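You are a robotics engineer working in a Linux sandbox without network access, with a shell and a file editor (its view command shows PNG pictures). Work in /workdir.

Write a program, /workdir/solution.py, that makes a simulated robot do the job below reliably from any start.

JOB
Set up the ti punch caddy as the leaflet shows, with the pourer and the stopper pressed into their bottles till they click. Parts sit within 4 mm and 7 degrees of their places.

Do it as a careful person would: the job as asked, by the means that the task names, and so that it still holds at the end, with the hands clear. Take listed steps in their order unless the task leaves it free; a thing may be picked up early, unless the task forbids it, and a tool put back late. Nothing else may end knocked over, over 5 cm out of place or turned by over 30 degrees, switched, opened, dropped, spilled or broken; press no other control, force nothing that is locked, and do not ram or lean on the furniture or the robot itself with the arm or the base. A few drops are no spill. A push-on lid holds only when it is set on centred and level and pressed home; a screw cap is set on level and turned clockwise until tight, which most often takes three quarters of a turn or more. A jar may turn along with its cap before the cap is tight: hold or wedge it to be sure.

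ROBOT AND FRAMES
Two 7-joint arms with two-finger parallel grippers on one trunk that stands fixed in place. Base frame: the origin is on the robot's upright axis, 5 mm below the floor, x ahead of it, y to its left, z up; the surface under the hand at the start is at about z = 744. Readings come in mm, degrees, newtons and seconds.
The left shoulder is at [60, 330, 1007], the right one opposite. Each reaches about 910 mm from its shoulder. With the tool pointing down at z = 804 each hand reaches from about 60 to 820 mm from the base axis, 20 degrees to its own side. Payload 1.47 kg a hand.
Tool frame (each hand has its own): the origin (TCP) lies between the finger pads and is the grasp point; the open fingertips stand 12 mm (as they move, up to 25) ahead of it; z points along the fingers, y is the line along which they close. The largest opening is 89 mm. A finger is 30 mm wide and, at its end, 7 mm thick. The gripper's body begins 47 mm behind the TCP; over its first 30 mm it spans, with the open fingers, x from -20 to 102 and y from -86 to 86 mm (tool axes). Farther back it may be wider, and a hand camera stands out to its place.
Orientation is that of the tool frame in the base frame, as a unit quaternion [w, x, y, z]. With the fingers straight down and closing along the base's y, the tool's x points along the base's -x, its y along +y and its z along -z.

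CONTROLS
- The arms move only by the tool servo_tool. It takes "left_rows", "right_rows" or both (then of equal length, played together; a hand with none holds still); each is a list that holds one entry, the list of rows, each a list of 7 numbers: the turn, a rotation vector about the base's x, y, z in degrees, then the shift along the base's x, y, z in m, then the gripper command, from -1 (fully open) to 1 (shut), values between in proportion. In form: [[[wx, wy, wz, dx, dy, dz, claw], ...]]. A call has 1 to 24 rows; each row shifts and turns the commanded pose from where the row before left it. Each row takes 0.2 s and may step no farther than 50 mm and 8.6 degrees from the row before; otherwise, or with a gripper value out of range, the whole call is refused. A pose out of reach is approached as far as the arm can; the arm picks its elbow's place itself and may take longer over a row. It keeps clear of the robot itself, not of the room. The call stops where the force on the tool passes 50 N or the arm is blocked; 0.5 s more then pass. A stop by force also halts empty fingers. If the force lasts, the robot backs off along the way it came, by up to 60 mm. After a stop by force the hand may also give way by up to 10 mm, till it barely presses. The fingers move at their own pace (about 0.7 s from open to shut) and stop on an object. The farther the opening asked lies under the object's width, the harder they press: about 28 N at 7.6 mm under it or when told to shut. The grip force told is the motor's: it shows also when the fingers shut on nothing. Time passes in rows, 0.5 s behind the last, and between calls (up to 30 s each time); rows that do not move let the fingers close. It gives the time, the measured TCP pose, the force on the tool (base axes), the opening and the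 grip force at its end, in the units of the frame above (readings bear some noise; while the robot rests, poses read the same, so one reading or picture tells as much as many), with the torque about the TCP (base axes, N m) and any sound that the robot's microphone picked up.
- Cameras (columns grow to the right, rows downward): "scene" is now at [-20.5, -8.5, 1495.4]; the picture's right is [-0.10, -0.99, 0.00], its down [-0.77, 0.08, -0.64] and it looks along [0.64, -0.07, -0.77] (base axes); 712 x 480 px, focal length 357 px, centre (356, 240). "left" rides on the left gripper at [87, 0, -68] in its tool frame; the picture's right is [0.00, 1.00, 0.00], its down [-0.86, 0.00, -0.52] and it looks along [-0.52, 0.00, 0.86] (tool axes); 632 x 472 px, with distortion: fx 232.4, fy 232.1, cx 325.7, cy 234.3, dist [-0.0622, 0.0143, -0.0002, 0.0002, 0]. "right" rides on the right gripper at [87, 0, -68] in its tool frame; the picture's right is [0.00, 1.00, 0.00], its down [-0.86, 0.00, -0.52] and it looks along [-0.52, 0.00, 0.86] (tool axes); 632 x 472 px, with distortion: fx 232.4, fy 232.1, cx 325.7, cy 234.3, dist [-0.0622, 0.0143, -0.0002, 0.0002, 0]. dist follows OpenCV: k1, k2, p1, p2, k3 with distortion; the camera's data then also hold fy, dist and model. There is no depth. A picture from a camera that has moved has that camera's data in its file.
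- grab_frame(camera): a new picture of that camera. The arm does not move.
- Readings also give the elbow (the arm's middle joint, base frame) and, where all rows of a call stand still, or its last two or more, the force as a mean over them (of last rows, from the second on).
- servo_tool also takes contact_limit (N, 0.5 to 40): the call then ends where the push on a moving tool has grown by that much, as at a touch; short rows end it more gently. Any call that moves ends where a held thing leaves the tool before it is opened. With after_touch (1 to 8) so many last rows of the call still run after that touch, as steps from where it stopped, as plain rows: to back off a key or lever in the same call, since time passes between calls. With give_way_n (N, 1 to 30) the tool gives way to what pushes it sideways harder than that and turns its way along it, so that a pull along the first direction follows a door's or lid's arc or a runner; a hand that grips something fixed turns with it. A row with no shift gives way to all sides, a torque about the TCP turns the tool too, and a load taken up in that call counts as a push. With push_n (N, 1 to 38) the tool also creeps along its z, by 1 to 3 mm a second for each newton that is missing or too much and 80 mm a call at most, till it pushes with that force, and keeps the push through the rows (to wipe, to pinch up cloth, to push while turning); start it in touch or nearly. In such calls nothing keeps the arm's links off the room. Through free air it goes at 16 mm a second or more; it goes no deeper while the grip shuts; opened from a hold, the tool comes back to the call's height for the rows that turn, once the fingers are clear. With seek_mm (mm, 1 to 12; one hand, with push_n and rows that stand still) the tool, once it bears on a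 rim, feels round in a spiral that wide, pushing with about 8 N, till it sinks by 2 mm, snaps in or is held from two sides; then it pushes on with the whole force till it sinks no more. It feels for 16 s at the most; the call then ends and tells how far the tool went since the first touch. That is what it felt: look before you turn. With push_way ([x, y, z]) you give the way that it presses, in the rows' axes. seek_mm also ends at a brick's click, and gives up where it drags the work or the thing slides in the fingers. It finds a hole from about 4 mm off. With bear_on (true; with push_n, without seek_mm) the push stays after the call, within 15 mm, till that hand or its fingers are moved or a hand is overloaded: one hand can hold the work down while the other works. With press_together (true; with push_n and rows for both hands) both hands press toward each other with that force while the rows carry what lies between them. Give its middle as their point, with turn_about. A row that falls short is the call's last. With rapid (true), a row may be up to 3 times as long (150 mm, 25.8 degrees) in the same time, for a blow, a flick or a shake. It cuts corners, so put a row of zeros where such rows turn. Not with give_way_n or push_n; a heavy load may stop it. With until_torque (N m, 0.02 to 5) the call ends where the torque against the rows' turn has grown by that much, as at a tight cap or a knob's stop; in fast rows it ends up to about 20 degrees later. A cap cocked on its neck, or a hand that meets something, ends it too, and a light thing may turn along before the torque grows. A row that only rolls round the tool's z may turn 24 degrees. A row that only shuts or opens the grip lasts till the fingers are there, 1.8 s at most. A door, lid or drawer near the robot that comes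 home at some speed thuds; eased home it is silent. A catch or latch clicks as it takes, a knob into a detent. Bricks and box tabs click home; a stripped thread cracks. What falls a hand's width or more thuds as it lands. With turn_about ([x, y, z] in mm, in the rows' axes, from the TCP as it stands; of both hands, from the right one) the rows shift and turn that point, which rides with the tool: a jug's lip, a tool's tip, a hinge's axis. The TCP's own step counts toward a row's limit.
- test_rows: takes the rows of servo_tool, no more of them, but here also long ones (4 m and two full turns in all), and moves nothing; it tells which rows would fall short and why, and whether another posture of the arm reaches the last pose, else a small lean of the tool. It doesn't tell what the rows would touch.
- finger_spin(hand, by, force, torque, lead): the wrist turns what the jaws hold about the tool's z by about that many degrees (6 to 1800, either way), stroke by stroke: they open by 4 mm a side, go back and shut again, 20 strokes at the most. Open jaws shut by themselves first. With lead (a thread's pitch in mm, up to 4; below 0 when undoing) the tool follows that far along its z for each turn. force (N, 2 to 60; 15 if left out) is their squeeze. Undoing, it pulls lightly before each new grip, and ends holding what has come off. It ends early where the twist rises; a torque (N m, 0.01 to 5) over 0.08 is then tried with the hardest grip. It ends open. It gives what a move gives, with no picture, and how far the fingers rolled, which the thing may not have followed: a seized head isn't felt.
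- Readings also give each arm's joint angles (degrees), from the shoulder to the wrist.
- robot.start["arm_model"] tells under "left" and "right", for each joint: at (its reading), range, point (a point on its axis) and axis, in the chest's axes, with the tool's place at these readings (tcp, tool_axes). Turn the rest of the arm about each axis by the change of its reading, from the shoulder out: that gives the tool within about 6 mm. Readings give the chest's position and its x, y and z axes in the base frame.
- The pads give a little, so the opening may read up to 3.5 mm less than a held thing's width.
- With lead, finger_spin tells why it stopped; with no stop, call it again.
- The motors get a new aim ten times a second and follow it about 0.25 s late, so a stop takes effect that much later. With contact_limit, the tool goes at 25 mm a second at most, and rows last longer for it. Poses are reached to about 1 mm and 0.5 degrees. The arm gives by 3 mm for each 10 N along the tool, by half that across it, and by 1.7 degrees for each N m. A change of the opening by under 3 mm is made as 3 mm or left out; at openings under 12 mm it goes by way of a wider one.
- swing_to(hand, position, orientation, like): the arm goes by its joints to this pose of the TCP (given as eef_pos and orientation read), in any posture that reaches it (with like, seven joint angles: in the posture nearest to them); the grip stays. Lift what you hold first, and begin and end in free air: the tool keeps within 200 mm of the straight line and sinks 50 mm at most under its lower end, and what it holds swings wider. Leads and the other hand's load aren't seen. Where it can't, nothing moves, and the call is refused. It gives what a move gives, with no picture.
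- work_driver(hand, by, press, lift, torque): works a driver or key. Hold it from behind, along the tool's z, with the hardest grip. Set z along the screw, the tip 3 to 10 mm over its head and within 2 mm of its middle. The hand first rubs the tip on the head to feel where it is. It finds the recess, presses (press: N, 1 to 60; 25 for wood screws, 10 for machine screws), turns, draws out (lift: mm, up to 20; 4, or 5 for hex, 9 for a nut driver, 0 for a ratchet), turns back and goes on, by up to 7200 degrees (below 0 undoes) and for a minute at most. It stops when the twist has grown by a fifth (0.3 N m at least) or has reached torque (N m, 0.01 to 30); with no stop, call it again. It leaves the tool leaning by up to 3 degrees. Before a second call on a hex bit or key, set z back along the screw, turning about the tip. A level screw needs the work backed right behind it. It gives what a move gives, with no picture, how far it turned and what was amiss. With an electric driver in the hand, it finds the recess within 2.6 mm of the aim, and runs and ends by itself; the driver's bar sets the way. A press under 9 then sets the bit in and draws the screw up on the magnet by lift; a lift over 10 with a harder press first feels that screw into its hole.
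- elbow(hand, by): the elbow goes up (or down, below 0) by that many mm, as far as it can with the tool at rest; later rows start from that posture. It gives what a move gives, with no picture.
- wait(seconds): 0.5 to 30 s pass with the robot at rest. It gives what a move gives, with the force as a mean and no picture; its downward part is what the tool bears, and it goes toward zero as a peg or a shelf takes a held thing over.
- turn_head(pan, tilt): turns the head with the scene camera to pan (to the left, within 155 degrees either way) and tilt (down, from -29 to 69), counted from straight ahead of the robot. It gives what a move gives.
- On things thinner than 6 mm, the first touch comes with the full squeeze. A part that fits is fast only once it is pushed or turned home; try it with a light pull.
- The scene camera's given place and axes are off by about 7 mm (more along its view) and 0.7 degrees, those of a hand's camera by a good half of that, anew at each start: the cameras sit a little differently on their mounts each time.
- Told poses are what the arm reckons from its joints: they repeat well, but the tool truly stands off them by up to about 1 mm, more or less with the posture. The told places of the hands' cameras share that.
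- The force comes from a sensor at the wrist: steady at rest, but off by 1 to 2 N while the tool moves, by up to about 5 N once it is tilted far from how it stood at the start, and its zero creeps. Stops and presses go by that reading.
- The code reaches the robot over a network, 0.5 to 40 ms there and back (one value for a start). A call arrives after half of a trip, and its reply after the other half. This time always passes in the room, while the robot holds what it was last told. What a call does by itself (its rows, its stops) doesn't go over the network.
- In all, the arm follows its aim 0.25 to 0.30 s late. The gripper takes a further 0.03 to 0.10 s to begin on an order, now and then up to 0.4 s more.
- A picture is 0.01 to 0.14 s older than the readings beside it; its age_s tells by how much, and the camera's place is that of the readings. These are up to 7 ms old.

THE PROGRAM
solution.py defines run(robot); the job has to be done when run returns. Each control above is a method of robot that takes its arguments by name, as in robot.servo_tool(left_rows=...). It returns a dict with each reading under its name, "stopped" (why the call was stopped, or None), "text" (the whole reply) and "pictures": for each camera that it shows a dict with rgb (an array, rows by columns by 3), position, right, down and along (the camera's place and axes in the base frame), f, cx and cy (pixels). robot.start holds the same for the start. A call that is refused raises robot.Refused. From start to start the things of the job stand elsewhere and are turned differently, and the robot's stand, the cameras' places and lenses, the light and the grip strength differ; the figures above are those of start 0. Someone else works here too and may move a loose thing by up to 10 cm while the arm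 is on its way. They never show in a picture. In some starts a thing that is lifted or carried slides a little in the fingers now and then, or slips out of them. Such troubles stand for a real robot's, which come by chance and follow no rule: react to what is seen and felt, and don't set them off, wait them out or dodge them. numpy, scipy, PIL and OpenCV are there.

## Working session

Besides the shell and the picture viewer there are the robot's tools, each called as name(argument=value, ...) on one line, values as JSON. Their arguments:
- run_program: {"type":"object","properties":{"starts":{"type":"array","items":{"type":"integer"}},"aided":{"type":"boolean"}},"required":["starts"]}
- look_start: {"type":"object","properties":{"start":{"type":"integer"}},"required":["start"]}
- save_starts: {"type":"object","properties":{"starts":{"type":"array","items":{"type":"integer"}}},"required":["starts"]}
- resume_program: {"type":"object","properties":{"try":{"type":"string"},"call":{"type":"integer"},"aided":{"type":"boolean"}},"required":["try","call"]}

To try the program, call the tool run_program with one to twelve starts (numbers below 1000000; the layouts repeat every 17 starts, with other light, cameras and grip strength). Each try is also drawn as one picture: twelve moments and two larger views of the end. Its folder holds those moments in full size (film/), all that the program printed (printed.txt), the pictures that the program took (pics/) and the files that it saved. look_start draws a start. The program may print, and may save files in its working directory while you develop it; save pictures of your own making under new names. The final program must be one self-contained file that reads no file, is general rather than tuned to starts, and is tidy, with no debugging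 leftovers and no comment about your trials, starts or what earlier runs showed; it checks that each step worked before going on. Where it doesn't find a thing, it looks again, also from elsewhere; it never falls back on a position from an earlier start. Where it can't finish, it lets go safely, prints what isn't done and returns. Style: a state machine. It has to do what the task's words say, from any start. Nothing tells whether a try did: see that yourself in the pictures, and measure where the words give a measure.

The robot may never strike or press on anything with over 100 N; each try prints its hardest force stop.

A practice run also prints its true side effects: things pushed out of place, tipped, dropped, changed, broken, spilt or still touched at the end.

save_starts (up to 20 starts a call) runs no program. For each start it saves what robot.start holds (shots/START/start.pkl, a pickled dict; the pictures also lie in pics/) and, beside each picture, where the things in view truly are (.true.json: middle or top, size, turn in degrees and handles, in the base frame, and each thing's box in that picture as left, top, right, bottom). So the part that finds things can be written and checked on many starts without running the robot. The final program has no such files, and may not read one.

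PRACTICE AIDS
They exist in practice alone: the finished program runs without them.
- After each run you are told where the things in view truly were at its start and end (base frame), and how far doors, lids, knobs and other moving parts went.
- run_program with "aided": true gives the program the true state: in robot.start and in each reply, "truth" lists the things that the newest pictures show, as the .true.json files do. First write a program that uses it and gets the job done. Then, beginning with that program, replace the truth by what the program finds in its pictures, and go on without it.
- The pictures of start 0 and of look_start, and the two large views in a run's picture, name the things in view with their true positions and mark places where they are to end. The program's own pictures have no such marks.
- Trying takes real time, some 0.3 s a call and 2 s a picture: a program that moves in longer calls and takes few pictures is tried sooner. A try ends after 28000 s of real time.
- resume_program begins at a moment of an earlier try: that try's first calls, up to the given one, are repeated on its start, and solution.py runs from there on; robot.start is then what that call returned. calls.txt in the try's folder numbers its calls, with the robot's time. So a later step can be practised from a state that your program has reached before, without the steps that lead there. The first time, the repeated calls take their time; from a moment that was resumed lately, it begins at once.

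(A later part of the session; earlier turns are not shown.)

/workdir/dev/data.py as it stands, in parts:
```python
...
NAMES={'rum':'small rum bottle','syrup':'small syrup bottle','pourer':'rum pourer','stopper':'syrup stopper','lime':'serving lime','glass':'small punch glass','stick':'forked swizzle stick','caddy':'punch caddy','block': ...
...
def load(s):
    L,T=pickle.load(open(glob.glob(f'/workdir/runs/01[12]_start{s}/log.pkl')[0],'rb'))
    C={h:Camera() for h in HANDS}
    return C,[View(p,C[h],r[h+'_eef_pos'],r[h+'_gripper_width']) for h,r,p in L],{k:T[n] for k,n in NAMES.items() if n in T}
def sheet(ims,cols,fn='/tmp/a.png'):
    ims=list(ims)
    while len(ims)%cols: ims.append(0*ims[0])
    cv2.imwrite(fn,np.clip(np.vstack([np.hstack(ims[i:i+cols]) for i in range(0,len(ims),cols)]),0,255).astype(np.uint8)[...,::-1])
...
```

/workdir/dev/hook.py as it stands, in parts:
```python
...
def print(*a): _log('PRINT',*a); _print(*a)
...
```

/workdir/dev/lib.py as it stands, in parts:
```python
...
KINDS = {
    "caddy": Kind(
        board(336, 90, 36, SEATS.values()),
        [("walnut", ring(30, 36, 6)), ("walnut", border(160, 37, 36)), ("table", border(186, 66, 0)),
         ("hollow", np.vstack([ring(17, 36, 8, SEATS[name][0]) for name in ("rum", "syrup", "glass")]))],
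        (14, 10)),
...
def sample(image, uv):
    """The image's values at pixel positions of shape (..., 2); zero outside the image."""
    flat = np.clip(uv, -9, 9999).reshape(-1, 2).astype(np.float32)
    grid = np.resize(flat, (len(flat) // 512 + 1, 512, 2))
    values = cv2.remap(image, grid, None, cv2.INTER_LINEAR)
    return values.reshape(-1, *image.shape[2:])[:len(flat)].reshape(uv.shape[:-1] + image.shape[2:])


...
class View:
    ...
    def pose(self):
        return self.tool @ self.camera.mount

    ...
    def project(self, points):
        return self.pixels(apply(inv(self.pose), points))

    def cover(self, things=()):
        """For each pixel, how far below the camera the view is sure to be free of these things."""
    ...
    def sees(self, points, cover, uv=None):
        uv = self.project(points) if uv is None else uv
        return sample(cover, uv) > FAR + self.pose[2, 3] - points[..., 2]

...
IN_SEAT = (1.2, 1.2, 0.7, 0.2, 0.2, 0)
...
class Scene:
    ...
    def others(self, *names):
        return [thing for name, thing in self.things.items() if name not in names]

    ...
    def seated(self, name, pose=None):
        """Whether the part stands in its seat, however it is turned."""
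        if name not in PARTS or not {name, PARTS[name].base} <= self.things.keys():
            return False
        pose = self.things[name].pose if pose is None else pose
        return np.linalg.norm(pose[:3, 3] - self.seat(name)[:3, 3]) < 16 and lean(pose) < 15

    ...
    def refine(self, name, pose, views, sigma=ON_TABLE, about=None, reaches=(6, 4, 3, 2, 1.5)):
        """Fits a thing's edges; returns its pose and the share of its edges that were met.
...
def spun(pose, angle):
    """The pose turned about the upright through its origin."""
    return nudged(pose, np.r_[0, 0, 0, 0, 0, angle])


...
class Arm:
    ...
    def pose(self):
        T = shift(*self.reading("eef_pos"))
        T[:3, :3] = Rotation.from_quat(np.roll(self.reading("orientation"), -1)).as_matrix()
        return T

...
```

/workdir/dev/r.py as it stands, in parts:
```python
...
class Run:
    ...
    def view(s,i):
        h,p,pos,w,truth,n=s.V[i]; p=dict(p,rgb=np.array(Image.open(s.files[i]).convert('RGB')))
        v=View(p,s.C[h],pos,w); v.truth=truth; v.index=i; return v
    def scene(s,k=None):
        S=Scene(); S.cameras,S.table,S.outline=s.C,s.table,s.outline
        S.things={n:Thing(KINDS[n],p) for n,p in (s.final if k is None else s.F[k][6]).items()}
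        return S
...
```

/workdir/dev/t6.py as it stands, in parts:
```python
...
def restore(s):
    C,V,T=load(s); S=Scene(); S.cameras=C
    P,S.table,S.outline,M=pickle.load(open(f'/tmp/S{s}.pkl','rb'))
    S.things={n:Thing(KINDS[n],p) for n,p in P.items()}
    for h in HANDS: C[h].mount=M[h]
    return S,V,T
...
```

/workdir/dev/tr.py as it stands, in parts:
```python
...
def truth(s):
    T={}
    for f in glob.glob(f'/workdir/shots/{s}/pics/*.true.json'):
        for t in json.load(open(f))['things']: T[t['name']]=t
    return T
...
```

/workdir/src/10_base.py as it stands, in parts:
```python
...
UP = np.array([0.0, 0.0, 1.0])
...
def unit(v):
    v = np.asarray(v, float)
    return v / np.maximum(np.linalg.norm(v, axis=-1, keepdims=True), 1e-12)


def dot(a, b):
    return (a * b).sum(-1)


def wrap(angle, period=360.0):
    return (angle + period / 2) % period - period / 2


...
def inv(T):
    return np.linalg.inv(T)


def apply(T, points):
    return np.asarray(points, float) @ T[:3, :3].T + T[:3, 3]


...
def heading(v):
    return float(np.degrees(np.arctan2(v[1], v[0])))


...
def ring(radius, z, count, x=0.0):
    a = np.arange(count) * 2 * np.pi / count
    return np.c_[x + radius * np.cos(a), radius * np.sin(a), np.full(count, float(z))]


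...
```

```bash
cd /workdir; ./T 5 'PRINT press' 12 0; echo; ./T 8 'PRINT reach' 4 0 3; echo; ./L 11 . 9999 | grep -E 'label syrup|plan (syrup|glass)|PRINT|search glass' | cut -c1-130 | awk 'NR<14||NR>40'
```

```text
[142 202s] swing l 1.0 p [730.6 227.3 912.0] f [0.1 0.1 0.2] w 41.8 
[144 204s] fit 55 pourer [24 25 26] d [-0.2 -1.3 0.7 0.1 -0.1 0. ] met 0.78 ev 0.31 E [ 0. 0.3 -1.2] yaw -0 tilt 0/0
[144 204s] fit 56 pourer [24 25 26] d [ 0. -0.1 0.2 0. 0. 0.4] met 0.78 ev 0.29 E [ 0. 0.2 -1. ] yaw 0 tilt 0/0
[144 204s] fit 57 pourer [24 25 26] d [ 0. -0. 0.2 0.1 0. 10.4] met 0.78 ev 0.29 E [ 0. 0.2 -1. ] yaw 0 tilt 0/0
[144 204s] fit 58 pourer [24 25 26] d [ 0. -0.1 0.2 0.1 0. -9.5] met 0.77 ev 0.29 E [ 0.1 0.2 -1. ] yaw 0 tilt 0/0
[144 204s] fit 59 pourer [24 25 26] d [-0.1 -0.1 0.7 0.2 -0.1 -2. ] met 0.66 ev 0.24 E [ 0.3 -0. -0.5] yaw -24 tilt 0/0
[144 204s] fit 60 pourer [24 25 26] d [ 0.1 -0.1 0. 0.1 0. -21.2] met 0.78 ev 0.30 E [ 0.1 0.2 -1.2] yaw 1 tilt 0/0
[144 204s] CHOOSE pourer
[144 204s] PRESS pourer
[145 205s] servo l [0. 0. 0.] p [730.5 227.3 912.4] f [-0.2 -0.2 0.1] w 11.5 
[146 207s] swing l 1.0 p [688.2 222.8 979.1] f [-0.2 0.1 0.0] w 11.5 
[147 212s] swing l 161.0 p [683.5 198.9 979.1] f [0.5 0.2 -0.3] w 11.5 
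[147 212s] PRINT press: the left arm has no free way

[59 86s] swing r 2.0 p [694.0 -162.1 826.0] f [0.1 -0.4 0.0] w 41.6 
[61 88s] fit 36 pourer [13] d [-2. -0.5 -0. 0. 0. 1.3] met 0.49 ev 0.72 E [-0.7 0.1 0.4] yaw 2 tilt 90/90
[61 88s] search pourer [ 670.8 -163.5 756.3] 0.94
[61 88s] fit 37 pourer [13] d [ 1.9 -1.3 0. 0. -0. 2.5] met 0.28 ev 0.84 E [-7.8 0. 0.4] yaw 6 tilt 90/90
[61 88s] PRINT reach: the pourer is no longer there
--
[90 125s] swing r 2.0 p [694.6 -162.4 827.2] f [0.2 -0.3 -0.1] w 42.0 
[92 126s] fit 48 pourer [22] d [-2.6 -0.7 0. 0. 0. 1.3] met 0.46 ev 0.71 E [-1.2 -0.1 -0. ] yaw 2 tilt 90/90
[92 126s] search pourer [ 670.9 -164.1 756.3] 0.94
[92 126s] fit 49 pourer [22] d [ 2.2 -0.6 0. 0. 0. 1.4] met 0.29 ev 0.84 E [-7.4 0. 0.4] yaw 6 tilt 90/90
[92 126s] PRINT reach: the pourer is no longer there
--
[120 160s] swing r 2.0 p [695.1 -162.2 827.2] f [0.3 0.3 0.0] w 41.2 
[122 161s] fit 60 pourer [31] d [-2.9 -0.7 0.1 0. 0. 1.2] met 0.50 ev 0.72 E [-1.5 -0.1 0. ] yaw 2 tilt 90/90
[122 161s] search pourer [ 670.9 -162.1 756.3] 0.92
[122 161s] fit 61 pourer [31] d [ 0.9 -1.4 0. -0. -0. 0.7] met 0.40 ev 0.87 E [-8.5 -1.5 0.4] yaw -2 tilt 90/90
[122 161s] PRINT reach: the pourer is no longer there

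[28 35s] label syrup True misturn -149.9 E [ 0.4 -0.2 -2.1] yaw -5 tilt 0/0
[28 35s] search glass [605.2 33.6 731.4] 0.79
[112 148s] plan syrup right cost 6.0 w 22.2 -75/30 > -15/30 [ 753.4 -214.2 731.4] [713.3 49.2 750.1]
[140 182s] label syrup False misturn -88.9 E [ 0.2 -1.2 -0.7] yaw -4 tilt 0/0
[146 192s] label syrup False misturn -88.9 E [ 0.2 -1.1 -1.4] yaw -4 tilt 0/0
[151 198s] label syrup False misturn -89.9 E [ 0.1 -1.3 -1.5] yaw -5 tilt 0/0
[157 206s] label syrup False misturn -88.9 E [ 0. -1.3 -1.8] yaw -4 tilt 0/0
[157 206s] PRINT inspect: the syrup does not show in its seat
[190 241s] label syrup True misturn -84.9 E [ 1.3 -0.7 -2.7] yaw -0 tilt 1/0
[190 241s] plan syrup left cost 1.6 w 22.2 -91/45 > -5/45 [713.9 48.8 748.8] [714.8 48.7 749.3]
[212 273s] label syrup False misturn 23.0 E [-0.1 -1.4 -1.8] yaw 24 tilt 0/0
[215 276s] label syrup False misturn 59.0 E [-0.5 -1.7 -1.7] yaw 60 tilt 0/0
[218 279s] label syrup False misturn 45.0 E [-0.6 -1.8 -1.7] yaw 46 tilt 0/0
[441 548s] label syrup False misturn 54.0 E [-0.6 -0.9 -1.7] yaw 53 tilt 0/0
[444 551s] label syrup False misturn 44.0 E [-0.6 -1. -1.6] yaw 43 tilt 0/0
[447 553s] label syrup True misturn 42.0 E [-0.7 -1. -1.6] yaw 41 tilt 0/0
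[447 553s] plan syrup left cost 0.5 w 22.2 -15/30 > -57/30 [713.2 45.9 749.9] [714.9 48.6 749.4]
[466 577s] label syrup False misturn 23.3 E [ 0.2 -1. -1.8] yaw 64 tilt 0/0
[469 580s] label syrup False misturn 148.3 E [-0.1 -1.2 -1.7] yaw -171 tilt 0/0
[475 587s] label syrup False misturn 110.3 E [-0.2 -1.1 -1.8] yaw 151 tilt 0/0
[479 591s] label syrup False misturn 98.3 E [-0.1 -0.8 -2. ] yaw 139 tilt 0/0
[479 591s] PRINT inspect: the syrup does not show in its seat
[511 624s] label syrup False misturn 177.3 E [ 0.4 -0.3 -2.7] yaw -142 tilt 0/0
[516 631s] label syrup False misturn 89.3 E [ 0.1 -0.6 -2.2] yaw 130 tilt 0/0
[519 634s] label syrup False misturn 135.3 E [ 0. -0.8 -2. ] yaw 176 tilt 0/0
[525 642s] label syrup False misturn 93.3 E [ 0. -0.8 -2.1] yaw 134 tilt 0/0
[525 642s] PRINT inspect: the syrup does not show in its seat
[557 677s] label syrup False misturn -76.7 E [ 1.3 -1.3 -2.5] yaw -36 tilt 0/0
[564 689s] label syrup True misturn -75.7 E [ 0.4 0. -1.6] yaw -35 tilt 0/0
[564 689s] plan syrup left cost 0.8 w 22.2 -105/30 > -29/30 [714.5 48. 749.9] [715. 48.6 749.3]
[570 700s] search glass [618.9 -81.2 752.1] 0.8
[573 705s] PRINT grasp: the fingers met something on the way to the syrup
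[603 739s] search glass [ 545.7 -150. 752.1] 0.56
[603 739s] search glass [ 546. -147.6 752.1] 0.56
[633 773s] search glass [623.1 -18.1 752.1] 0.56
[633 773s] search glass [773.6 -74.4 752.1] 0.54
[640 797s] label syrup True misturn 84.3 E [ 0.3 -0.4 -2.8] yaw 125 tilt 0/0
[640 797s] plan syrup left cost 1.0 w 22.2 -15/30 > -99/30 [714.3 47.9 748.7] [714.9 48.7 749.1]
[659 825s] label syrup False misturn 109.1 E [-0.9 -1.5 -2.1] yaw -125 tilt 0/0
[664 831s] label syrup False misturn 100.1 E [-1.3 -1.8 -1.9] yaw -134 tilt 0/0
[671 839s] label syrup True misturn -126.9 E [-1.3 -1.7 -2. ] yaw -1 tilt 0/0
[671 839s] plan syrup left cost 4.3 w 22.2 -105/45 > -8/45 [712.6 46.3 749.5] [714.9 48.7 749.1]
[691 869s] label syrup False misturn 25.9 E [ 0.4 -0.6 -2.1] yaw 54 tilt 0/0
[694 872s] label syrup False misturn 140.9 E [-0. -1. -1.9] yaw 169 tilt 0/0
[700 880s] label syrup False misturn 99.9 E [-0.1 -1.2 -2. ] yaw 128 tilt 0/0
[703 883s] label syrup True misturn 100.9 E [-0.1 -1.1 -2.1] yaw 129 tilt 0/0
[703 883s] PRINT The syrup is in its seat but may be turned or lean there.
[703 883s] plan syrup left cost 4.3 w 22.2 123/45 > -8/45 [713.8 45.8 749.4] [714.9 48.7 749.1]
[777 985s] PRINT No way found to set the glass.
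[779 989s] PRINT Not done: glass stick.
[779 989s] PRINT time 989 calls 779 pics 175 cpu 81
```

```bash
cd /workdir; ./L 11 '^.564 689s. plan' 24 | cut -c1-150; ./L 11 '^.212 273s' 12 | grep fit | cut -c1-130; python3 - <<E
import pickle
V=pickle.load(open('/workdir/runs/022_start11/log.pkl','rb'))[0]; last=None
for i,v in enumerate(V):
    t=v[4].get('small punch glass')
    if t and t['centre']!=last: print(i,v[5],t['centre'],t['tilt']); last=t['centre']
E
./L 11 'PLAN glass' 70 | grep -v 'fit.*glass' | cut -c1-150 | head -30
```

```text
[212 273s] fit 125 syrup [40 41] d [-0. -2.1 0.3 -0. 0.1 -0. ] met 0.75 ev 0.49 E [-0.1 -1.4 -1.8] yaw 1 tilt 0/0
[212 273s] fit 126 syrup [40] d [ 0.4 -0.3 -0.6 -0.1 0. 0. ] met 0.67 ev 0.08 E [ 0.3 -1.6 -2.4] yaw 1 tilt 0/0
[212 273s] fit 127 syrup [41] d [-0.5 -0.3 0.4 -0. 0. -0. ] met 0.89 ev 0.72 E [-0.5 -1.7 -1.4] yaw 1 tilt 0/0
[215 276s] fit 128 syrup [40 41 42] d [-0.4 -0.3 0.1 0. 0. -0. ] met 0.79 ev 0.58 E [-0.5 -1.7 -1.7] yaw 24 tilt 0/0
[215 276s] fit 129 syrup [40] d [ 0.8 0. -0.5 -0.1 0. 0. ] met 0.64 ev 0.05 E [ 0.2 -1.6 -2.2] yaw 24 tilt 0/0
[215 276s] fit 130 syrup [41] d [-0.1 0. 0.2 0. 0. -0. ] met 0.86 ev 0.78 E [-0.6 -1.7 -1.5] yaw 24 tilt 0/0
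[215 276s] fit 131 syrup [42] d [-0.8 -0.2 0. 0. 0. -0. ] met 0.89 ev 0.81 E [-1.3 -1.9 -1.7] yaw 24 tilt 0/0
[218 279s] fit 132 syrup [41 42 43] d [-0.1 -0.1 0. -0. 0. 0. ] met 0.80 ev 0.58 E [-0.6 -1.8 -1.7] yaw 60 tilt 0/0
0 7 [605.0, 34.0, 768.0] 0
132 570 [730.0, 105.0, 887.0] 30
133 582 [722.0, 119.0, 804.0] 7
156 664 [642.0, 470.0, 758.0] 84
157 671 [645.0, 473.0, 758.0] 84
[777 985s] PLAN glass
[777 985s] PRINT No way found to set the glass.
[777 985s] plan lime left cost 0.7 w 51 -105/-15 > -105/-15 [715.9 115.2 765.8] [716.4 115.3 764.8]
[777 985s] FINISH glass
[778 988s] swing l 0.0 p [539.0 278.9 1005.6] f [-0.9 -0.3 1.0] w 67.0 
[779 989s] swing l 1.0 p [419.3 380.1 1110.0] f [-1.2 -0.6 1.4] w 67.0 
[779 989s] PRINT Not done: glass stick.
[779 989s] PRINT time 989 calls 779 pics 175 cpu 81
```

```bash
cd /workdir; ./T 11 'PRINT grasp' 16 1; ./L 11 '^.65[89]' 22 | grep -v fit | cut -c1-150; cd dev; python3 r.py 11:v131,v132,v41,v42
```

```text
[564 689s] label syrup True misturn -75.7 E [ 0.4 0. -1.6] yaw -35 tilt 0/0
[564 689s] PLAN syrup
[564 689s] plan syrup left cost 0.8 w 22.2 -105/30 > -29/30 [714.5 48. 749.9] [715. 48.6 749.3]
[564 689s] REACH syrup
[565 692s] servo l [0. 0. 0.] p [605.3 33.8 819.6] f [-0.2 -0.1 1.6] w 54.0 
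[566 694s] swing l 2.0 p [583.1 80.5 970.2] f [-0.4 0.1 -0.4] w 54.0 
[567 697s] swing l 4.0 p [661.1 84.2 970.0] f [-0.4 0.3 -1.3] w 54.0 
[568 699s] swing l 2.0 p [722.5 78.7 930.8] f [-0.2 -0.5 -0.9] w 54.0 
[570 700s] fit 383 glass [132] d [-1. 0.8 0. -0. -0. -0. ] met 0.12 ev 0.20 E [-125.7 -70.5 -121. ] yaw 107 tilt 0/30
[570 700s] search glass [618.9 -81.2 752.1] 0.8
[570 700s] fit 384 glass [132] d [ 3. -0.5 -0. 0. 0. 0.6] met 0.92 ev 0.41 E [ -75.2 -198.3 -131.4] yaw -110 tilt 84/30
[570 700s] fit 385 syrup [132] d [-0.6 -0.7 -0.4 0.2 -0.1 0. ] met 0.71 ev 0.09 E [-0.2 -0.9 -2. ] yaw -35 tilt 0/0
[570 700s] GRASP syrup
[571 701s] servo l [ -3.4 -11.1 -17.8] p [718.4 66.9 912.1] f [0.1 -0.2 -0.9] w 54.0 
[572 703s] servo l [ -4.4 -16.8 -30.4] c4 p [715.9 56.2 890.0] f [0.4 1.1 -1.6] w 54.0 TOUCH
[573 705s] servo l [ 5.7 21. 40.3] p [721.1 76.1 930.8] f [0.1 -0.5 -1.2] w 54.0 
[573 705s] PRINT grasp: the fingers met something on the way to the syrup
[573 705s] RECOVER syrup
[659 825s] label syrup False misturn 109.1 E [-0.9 -1.5 -2.1] yaw -125 tilt 0/0
[660 828s] swing l 1.0 p [730.3 130.9 860.5] f [-0.5 -0.8 -0.1] w 37.7 
[661 829s] swing l 1.0 p [678.7 124.8 860.1] f [-0.3 -0.6 -0.2] w 37.7 
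[662 830s] swing l 1.0 p [627.4 118.1 819.0] f [-0.4 -0.8 -0.3] w 37.7 
[664 831s] label syrup False misturn 100.1 E [-1.3 -1.8 -1.9] yaw -134 tilt 0/0
[665 833s] swing l 1.0 p [622.7 99.0 819.0] f [-0.6 -0.5 0.3] w 37.7 
[666 834s] swing l 1.0 p [618.3 80.9 818.9] f [-0.6 -0.7 0.4] w 37.7 
[667 835s] swing l 2.0 p [613.9 63.0 820.0] f [-0.8 -0.5 0.8] w 37.7 
[668 837s] swing l 1.0 p [608.9 45.1 819.5] f [-1.1 -0.7 1.3] w 37.7 
[669 838s] swing l 0.0 p [604.1 26.4 819.6] f [-1.3 -1.5 1.3] w 37.7 
```

View /tmp/a.png

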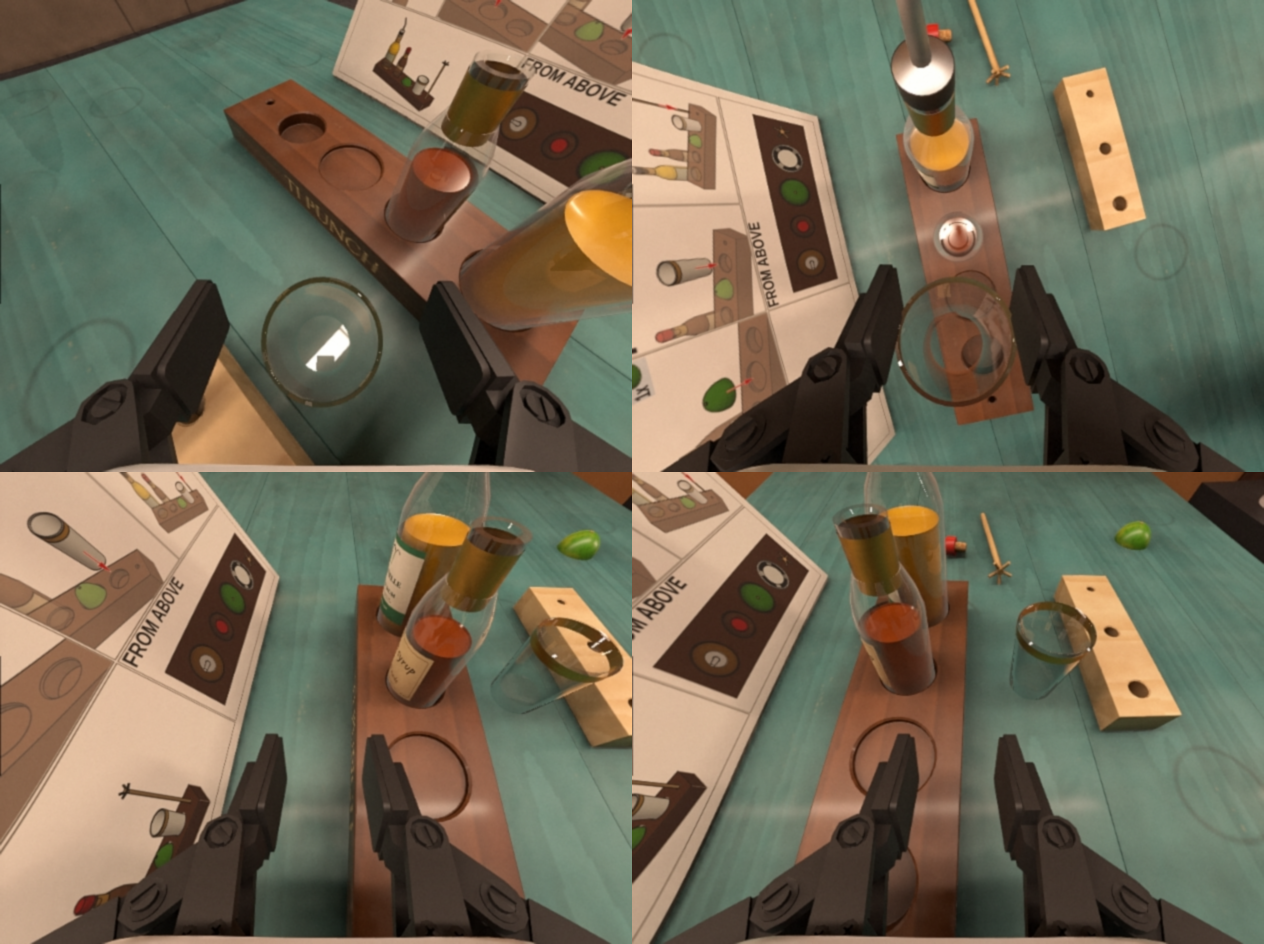

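```bash
cd /workdir/dev; cat > l4.py <<'E'
from r import *
def job(d):
    R=Run(d.split('/')[-1]); out=[]; seen=set()
    for k,f in enumerate(R.F):
        n=f[0]
        if n in('rum','syrup') and 'reaches' in f[4] and (n,f[2][0]) not in seen:
            seen.add((n,f[2][0])); v=R.view(f[2][0]); t=v.truth.get(NAMES[n])
            if not t: continue
            S=R.scene(k); P=f[5][0]; P=spun(P,t['yaw']-heading(P[:,0])); r=KINDS[n].label[0]
            pts=apply(P,np.stack([ring(r,z,360) for z in range(0,110)])); uv=v.project(pts)
            toward=unit(apply(inv(P),v.pose[:3,3])-ring(r,50,360))
            cosf=dot(unit(toward*(1,1,0)),ring(1,0,360))
            out.append(dict(run=d.split('/')[-1],n=n,v=v.index,seated=S.seated(n),rgb=sample(v.image,uv).astype(np.uint8),tones=np.stack([sample(x,uv) for x in v.tones],-1).astype(np.float16),vis=v.sees(pts,v.cover(S.others(n))),cos=cosf,el=np.degrees(np.arcsin(toward[:,2].mean())),dist=np.linalg.norm(v.pose[:3,3]-apply(P,50*UP)),yaw=t['yaw'],call=R.V[v.index][5]))
    return out
if __name__=='__main__':
    from multiprocessing import Pool
    A=sum(Pool(2).map(job,sorted(sum((glob.glob(f'/workdir/runs/{a}*') for a in sys.argv[1:]),[])),1),[])
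    pickle.dump(A,open('/tmp/labels.pkl','wb')); print(len(A))
E
python3 l4.py 019 022; cat > l5.py <<'E'
from data import *
A=pickle.load(open('/tmp/labels.pkl','rb')); ims=[]
for n in('syrup','rum'):
  for run in sorted({a['run'] for a in A}):
    B=[a for a in A if a['run']==run and a['n']==n and a['el']<55 and a['dist']<300]
    for a in B[:6 if '11' in run and n=='syrup' else 2 if n=='syrup' else 1]:
        m=a['vis']&(a['cos']>.3); im=np.ascontiguousarray(np.roll(a['rgb']*(.25+.75*m[...,None])*(a['cos']>0)[:,None],-90,1)[::-1]); im[:6,[110,250]]=255; im[::10,:3]=255
        cv2.putText(im,f"{run} v{a['v']} {a['el']:.0f}",(5,105),0,.35,(255,255,255)); ims.append(im)
sheet(ims,4)
E
python3 l5.py
```

```text
270
```

View /tmp/a.png

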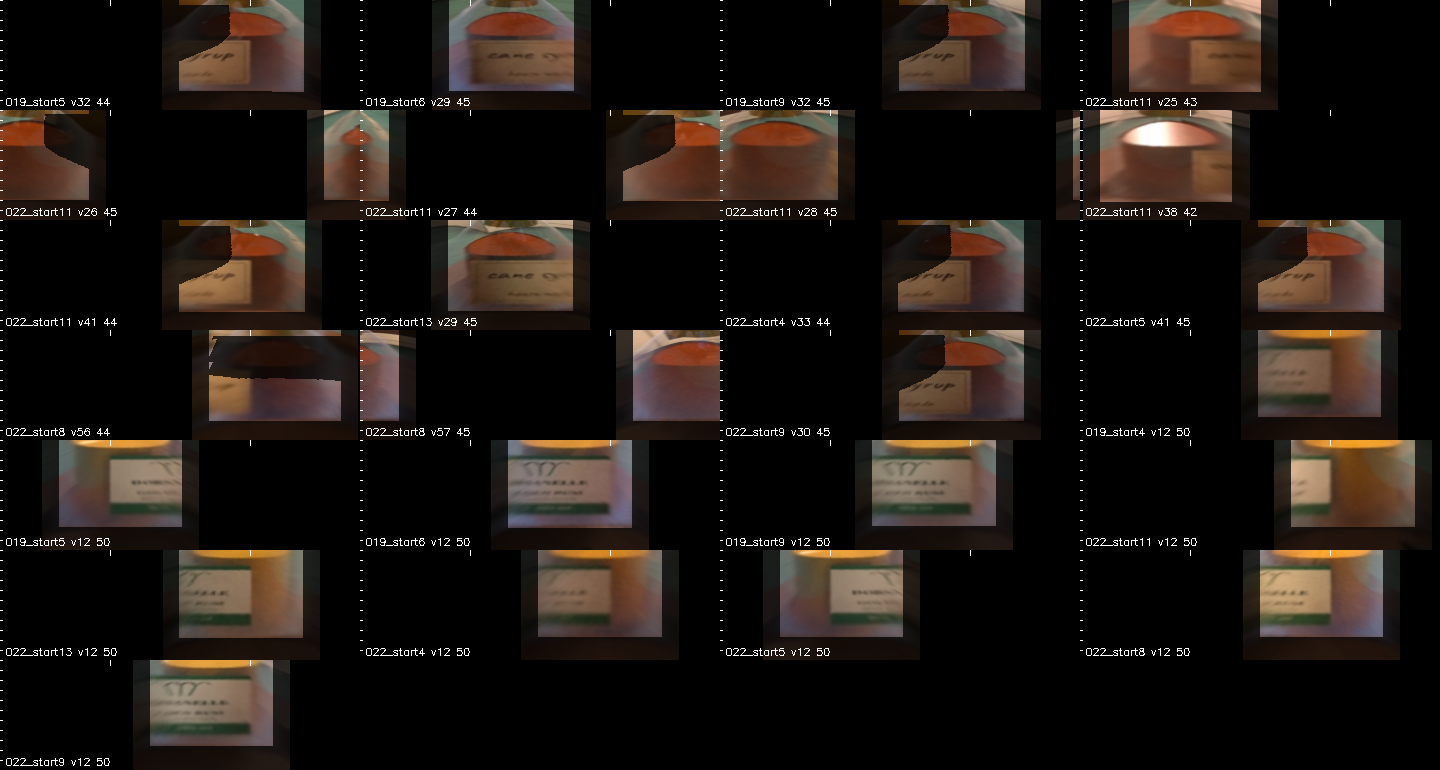

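```bash
cd /workdir/dev; cat l3.py; cat t6.py | head -12; cat > l6.py <<'E'
from t6 import *
def job(s):
    S,V,T=restore(s); out=[]
    for n in('rum','syrup'):
        if n not in T: continue
        for i,v in enumerate(V):
            P,_=S.refine(n,S.things[n].pose,[v],IN_SEAT,reaches=(3,2,1.5)); P=spun(P,T[n]['yaw']-heading(P[:,0])); r=KINDS[n].label[0]
            pts=apply(P,np.stack([ring(r,z,360) for z in range(0,110)])); uv=v.project(pts)
            toward=unit(apply(inv(P),v.pose[:3,3])-ring(r,50,360)); cosf=dot(unit(toward*(1,1,0)),ring(1,0,360))
            out.append(dict(run=f'S{s}',n=n,v=i,seated=False,rgb=sample(v.image,uv).astype(np.uint8),tones=np.stack([sample(x,uv) for x in v.tones],-1).astype(np.float16),vis=v.sees(pts,v.cover(S.others(n))),cos=cosf,el=np.degrees(np.arcsin(toward[:,2].mean())),dist=np.linalg.norm(v.pose[:3,3]-apply(P,50*UP)),yaw=T[n]['yaw'],call=0))
    return out
if __name__=='__main__':
    from multiprocessing import Pool
    pickle.dump(sum(Pool(2).map(job,[*range(17),33],1),[]),open('/tmp/labelsS.pkl','wb'))
E
python3 l6.py; cat > l7.py <<'E'
from data import *
np.set_printoptions(precision=2,suppress=True,linewidth=200)
A=pickle.load(open('/tmp/labels.pkl','rb'))+pickle.load(open('/tmp/labelsS.pkl','rb'))
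th=np.abs(wrap(np.arange(360)+90))
for run in sorted({a['run'] for a in A if a['n']=='syrup'}):
    I=[];O=[]
    for a in A:
        if a['run']==run and a['n']=='syrup' and a['el']<62:
            ok=a['vis'][30:48].all(0)&(a['cos']>.5); f=a['tones'][[32,40,44,47]].astype(float).mean(0)
            I+=list(f[ok&(th<62)]);O+=list(f[ok&(th>78)])
    if I and O:
        I,O=np.array(I),np.array(O); w=np.array([1,1,0]); print(run,np.median(I,0),np.median(O,0),np.percentile(I@w,(10,90)),np.percentile(O@w,(10,90)))
E
python3 l7.py
```

```text
from r import *
from t6 import restore
def a(s):
    S,V,T=restore(s); out=[]
    for n in('rum','syrup'):
        if n in T: ok=S.read_label(n,V); out.append(f"{n[0]}{wrap(heading(S.things[n].pose[:,0])-T[n]['yaw']):.0f}{'' if ok else '?'}")
    return ' '.join(out)
def b(tag):
    R=Run(tag); out=[]
    for k,(n,p,vi,a,kw,res,_) in enumerate(R.F):
        if n in('rum','syrup') and len(vi)>1:
            S=R.scene(k); S.things[n]=Thing(KINDS[n],res[0])
            tr=[R.V[i][4][NAMES[n]]['yaw'] for i in vi if NAMES[n] in R.V[i][4]]
            ok=S.read_label(n,[R.view(i) for i in vi]); out.append(f"{len(vi)}{n[0]}{wrap(heading(S.things[n].pose[:,0])-tr[-1]):.0f}{'' if ok else '?'}")
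    return ' '.join(out)
from multiprocessing import Pool
p=Pool(2); print(p.map(a,STARTS)); print(*p.map(b,[d.split('/')[-1] for d in glob.glob('../runs/01[57]_*')]),sep='\n')
from data import *
def restore(s):
    C,V,T=load(s); S=Scene(); S.cameras=C
    P,S.table,S.outline,M=pickle.load(open(f'/tmp/S{s}.pkl','rb'))
    S.things={n:Thing(KINDS[n],p) for n,p in P.items()}
    for h in HANDS: C[h].mount=M[h]
    return S,V,T
def overlay(S,v):
    im=v.image.copy()
    for n,t in S.things.items():
        e=(t.kind.look or t.kind.shape).edges(apply(inv(t.pose),v.pose[:3,3])); W=apply(t.pose,e[:,:3])
        for u in v.project(W[v.sees(W,v.cover(S.others(n)))]).round().astype(int): im[u[1],u[0]]=(0,255,255)
019_start4 [ 0.42 -0.2  -0.01] [ 0.25  0.06 -0.36] [0.19 0.26] [0.24 0.42]
019_start5 [ 0.44 -0.21 -0.11] [ 0.26  0.11 -0.34] [0.18 0.34] [0.27 0.48]
019_start6 [ 0.43 -0.16 -0.07] [ 0.33  0.17 -0.22] [0.2  0.39] [0.37 0.62]
019_start9 [ 0.41 -0.18 -0.23] [ 0.36  0.09 -0.47] [0.16 0.35] [0.32 0.72]
022_start11 [ 0.5  -0.29 -0.19] [ 0.71 -0.18 -0.89] [0.2  0.27] [0.44 0.56]
022_start13 [ 0.44 -0.25 -0.28] [ 0.4  -0.05 -0.71] [0.11 0.25] [0.22 0.39]
022_start4 [ 0.42 -0.2  -0.03] [ 0.27  0.08 -0.41] [0.2  0.29] [0.24 0.67]
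022_start5 [ 0.44 -0.22 -0.11] [ 0.26  0.11 -0.34] [0.18 0.34] [0.27 0.46]
022_start8 [ 0.45 -0.28 -0.05] [ 0.46  0.23 -0.55] [0.17 0.24] [0.38 0.85]
022_start9 [ 0.4  -0.18 -0.23] [ 0.34  0.1  -0.47] [0.18 0.35] [0.32 0.72]
S0 [ 0.43 -0.22  0.1 ] [ 0.33  0.19 -0.47] [0.2  0.22] [0.4  0.59]
S1 [ 0.44 -0.21  0.11] [ 0.35  0.09 -0.52] [0.2  0.26] [0.3  0.49]
S10 [ 0.45 -0.24  0.04] [ 0.3   0.22 -0.44] [0.2  0.22] [0.4  0.59]
S11 [ 0.46 -0.25 -0.01] [ 0.38 -0.06 -0.53] [0.17 0.22] [0.2  0.39]
S12 [ 0.38 -0.31 -0.43] [ 0.36 -0.05 -0.56] [0.05 0.15] [0.18 0.38]
S13 [ 0.42 -0.28 -0.33] [ 0.42 -0.06 -0.72] [0.12 0.21] [0.23 0.4 ]
S15 [ 0.43 -0.2   0.06] [ 0.41  0.08 -0.63] [0.22 0.24] [0.38 0.56]
S16 [ 0.41 -0.27 -0.16] [ 0.27  0.07 -0.41] [0.11 0.19] [0.24 0.43]
S2 [ 0.41 -0.24 -0.02] [ 0.29 -0.01 -0.52] [0.14 0.19] [0.18 0.41]
S3 [ 0.37 -0.03 -0.1 ] [ 0.21  0.19 -0.18] [0.23 0.36] [0.35 0.48]
S33 [ 0.41 -0.25 -0.16] [ 0.29  0.14 -0.33] [0.14 0.23] [0.35 0.53]
S4 [ 0.42 -0.2  -0.02] [ 0.23  0.05 -0.38] [0.18 0.26] [0.24 0.43]
S5 [ 0.44 -0.22 -0.11] [ 0.25  0.11 -0.34] [0.18 0.26] [0.28 0.45]
S6 [ 0.41 -0.17 -0.06] [ 0.33  0.17 -0.23] [0.21 0.35] [0.38 0.61]
S7 [ 0.44 -0.24 -0.27] [ 0.34  0.02 -0.48] [0.15 0.24] [0.29 0.5 ]
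S8 [ 0.42 -0.22 -0.03] [ 0.22  0.21 -0.21] [0.17 0.23] [0.32 0.48]
S9 [ 0.39 -0.18 -0.14] [ 0.3   0.08 -0.46] [0.15 0.25] [0.31 0.46]
```

```bash
cd /workdir/dev; cat > l7.py <<'E'
from data import *
from collections import defaultdict
np.set_printoptions(precision=2,suppress=True,linewidth=200)
A=pickle.load(open('/tmp/labels.pkl','rb'))+pickle.load(open('/tmp/labelsS.pkl','rb'))
th=np.abs(wrap(np.arange(360)+90))
def lr(n,bands):
    X=[];Y=[];W=[]
    cnt=Counter(a['run'] for a in A if a['n']==n)
    for a in A:
        if a['n']==n and a['el']<62:
            ok=a['vis'][sum(bands,[])].all(0)&(a['cos']>.55)&(np.abs(th-70)>5); f=np.hstack([a['tones'][b].astype(float).mean(0) for b in bands])
            X+=list(f[ok]);Y+=list(th[ok]<70);W+=[1/cnt[a['run']]]*ok.sum()
    X=np.c_[X,np.ones(len(X))];Y=np.array(Y);W=np.array(W);W/=W.sum();w=np.zeros(X.shape[1]); lam=np.r_[[2e-4]*(len(w)-1),0]
    for _ in range(20):
        p=1/(1+np.exp(-X@w)); w+=np.linalg.solve(X.T@(X*(W*p*(1-p))[:,None])+np.diag(lam),X.T@(W*(Y-p))-lam*w)
    print(n,bands,w,'err',(W*((X@w>0)!=Y)).sum().round(3),np.median((X@w)[Y]).round(1),np.median((X@w)[~Y]).round(1))
if __name__=='__main__':
    lr('syrup',[[32,42,47,62]]); lr('syrup',[[32,42,47]]); lr('syrup',[[32,42,47,62],[22]]); lr('syrup',[[32,42,47,62],[72]]);lr('syrup',[[32,42,47],[22],[54]]);lr('syrup',[[32,42],[47,62],[22],[54],[72]])
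    lr('rum',[[49,52],[39,43]]); lr('rum',[[49,52],[39,43],[86],[92]]); lr('rum',[[49,52],[39,43],[32]])
E
python3 l7.py
```

```text
syrup [[32, 42, 47, 62]] [  5.68 -16.81  10.06  -0.98] err 0.008 4.1 -3.6
syrup [[32, 42, 47]] [  6.07 -16.72   9.91  -1.02] err 0.007 4.1 -3.4
syrup [[32, 42, 47, 62], [22]] [  5.11 -17.19  10.09   0.09   3.79  -1.39  -1.61] err 0.005 4.1 -3.6
syrup [[32, 42, 47, 62], [72]] [  5.32 -14.68  11.71  -1.55   1.76  -4.59  -1.39] err 0.005 4.3 -3.7
syrup [[32, 42, 47], [22], [54]] [  3.62 -10.83   8.28  -0.02   4.88  -0.82   1.44 -10.46   2.27  -1.88] err 0.004 4.5 -4.1
syrup [[32, 42], [47, 62], [22], [54], [72]] [ 3.32 -7.18  4.15  0.97 -6.42  6.35 -0.29  3.44  0.81  1.44 -7.59  2.   -1.28  1.56 -4.28 -1.97] err 0.003 5.1 -4.7
rum [[49, 52], [39, 43]] [ -1.11   1.19   9.42  -9.32  -2.49 -11.22  -0.9 ] err 0.004 5.1 -4.5
rum [[49, 52], [39, 43], [86], [92]] [ 0.08 -1.32  5.45 -5.46 -3.02 -8.59 -1.26  2.85  6.47 -2.26  1.99 -5.19 -0.6 ] err 0.002 5.9 -5.0
rum [[49, 52], [39, 43], [32]] [ -0.56   0.59   9.14  -8.88  -3.75 -11.19  -2.58   1.34   0.66  -0.53] err 0.003 4.9 -4.6
```

```bash
cd /workdir/dev; cat > l8.py <<'E'
from data import *
from collections import defaultdict
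A=pickle.load(open('/tmp/labels.pkl','rb'));B=pickle.load(open('/tmp/labelsS.pkl','rb'))
LAB={'rum':(.3,{(49,52):(0,0,2.3),(39,43):(-2.4,0,-2.8)}),'syrup':(.25,{(32,42,47):(1.4,-4.2,2.5)})}
def score(a):
    lev,bands=LAB[a['n']]; sig=sum(a['tones'][list(z)].astype(float).mean(0)@w for z,w in bands.items())-lev
    vote=np.clip(sig,-1,1)*np.clip(2*a['cos']-.9,0,1)*np.cos(np.radians(a['el']))*a['vis'][list(sum(bands,()))].all(0)
    return sum(np.roll(vote,k) for k in range(-70,71))
def res(G):
    s=sum(score(a) for a in G); b=s.argmax(); m=s[b]-s[np.abs(wrap(np.arange(360)-b))>9].max()
    return f"{wrap(b+90):.0f}({m:.1f})"
for n in LAB:
    print(n,'survey',*[res([a for a in B if a['run']==r and a['n']==n]) for r in sorted({a['run'] for a in B if a['n']==n})])
    for r in sorted({a['run'] for a in A}):
        print(' ',r,*[res([a]) for a in A if a['run']==r and a['n']==n and a['dist']<300 and a['el']<62][:14])
E
python3 l8.py
```

```text
rum survey 0(12.0) 2(1.1) 1(3.5) 2(0.2) 1(11.4) 1(10.3) -2(9.4) -10(0.3) 0(8.4) -1(5.7) -22(0.4) 0(9.3) 0(4.6) 2(20.9) -1(17.8) -1(7.5) 0(10.9) 0(3.6)
  019_start4 4(0.0) -1(5.6)
  019_start5 0(5.4) -1(1.6) 1(1.4)
  019_start6 -2(1.5) 0(1.4)
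  019_start9 -1(2.1)
  022_start11 0(4.4)
  022_start13 1(4.4) 0(6.0)
  022_start4 -1(5.6)
  022_start5 0(5.7) -1(1.6) 1(1.4)
  022_start8 0(6.0)
  022_start9 -1(1.8) 1(1.4)
syrup survey 0(5.2) 2(20.8) -2(4.9) -3(10.9) 3(5.7) 2(2.2) -7(1.5) 3(2.4) -6(2.0) -3(12.2) 1(5.1) -3(4.2) -3(16.8) 1(9.4) -3(9.3) -1(0.7) -5(0.6) 2(4.9)
  019_start4
  019_start5 -2(5.1)
  019_start6 27(0.6)
  019_start9 -4(1.8)
  022_start11 0(4.2) -30(0.0) -90(0.0) -4(0.0) 2(3.7) 0(5.6) 1(0.9) 0(4.5) 0(5.8) 0(2.5) -96(0.0) -80(0.0) -36(0.0) -2(0.6)
  022_start13 19(0.4)
  022_start4 -2(4.3)
  022_start5 -1(4.8)
  022_start8 -3(3.9) -80(0.0) 90(0.0) -2(6.0)
  022_start9 -4(1.3)
```

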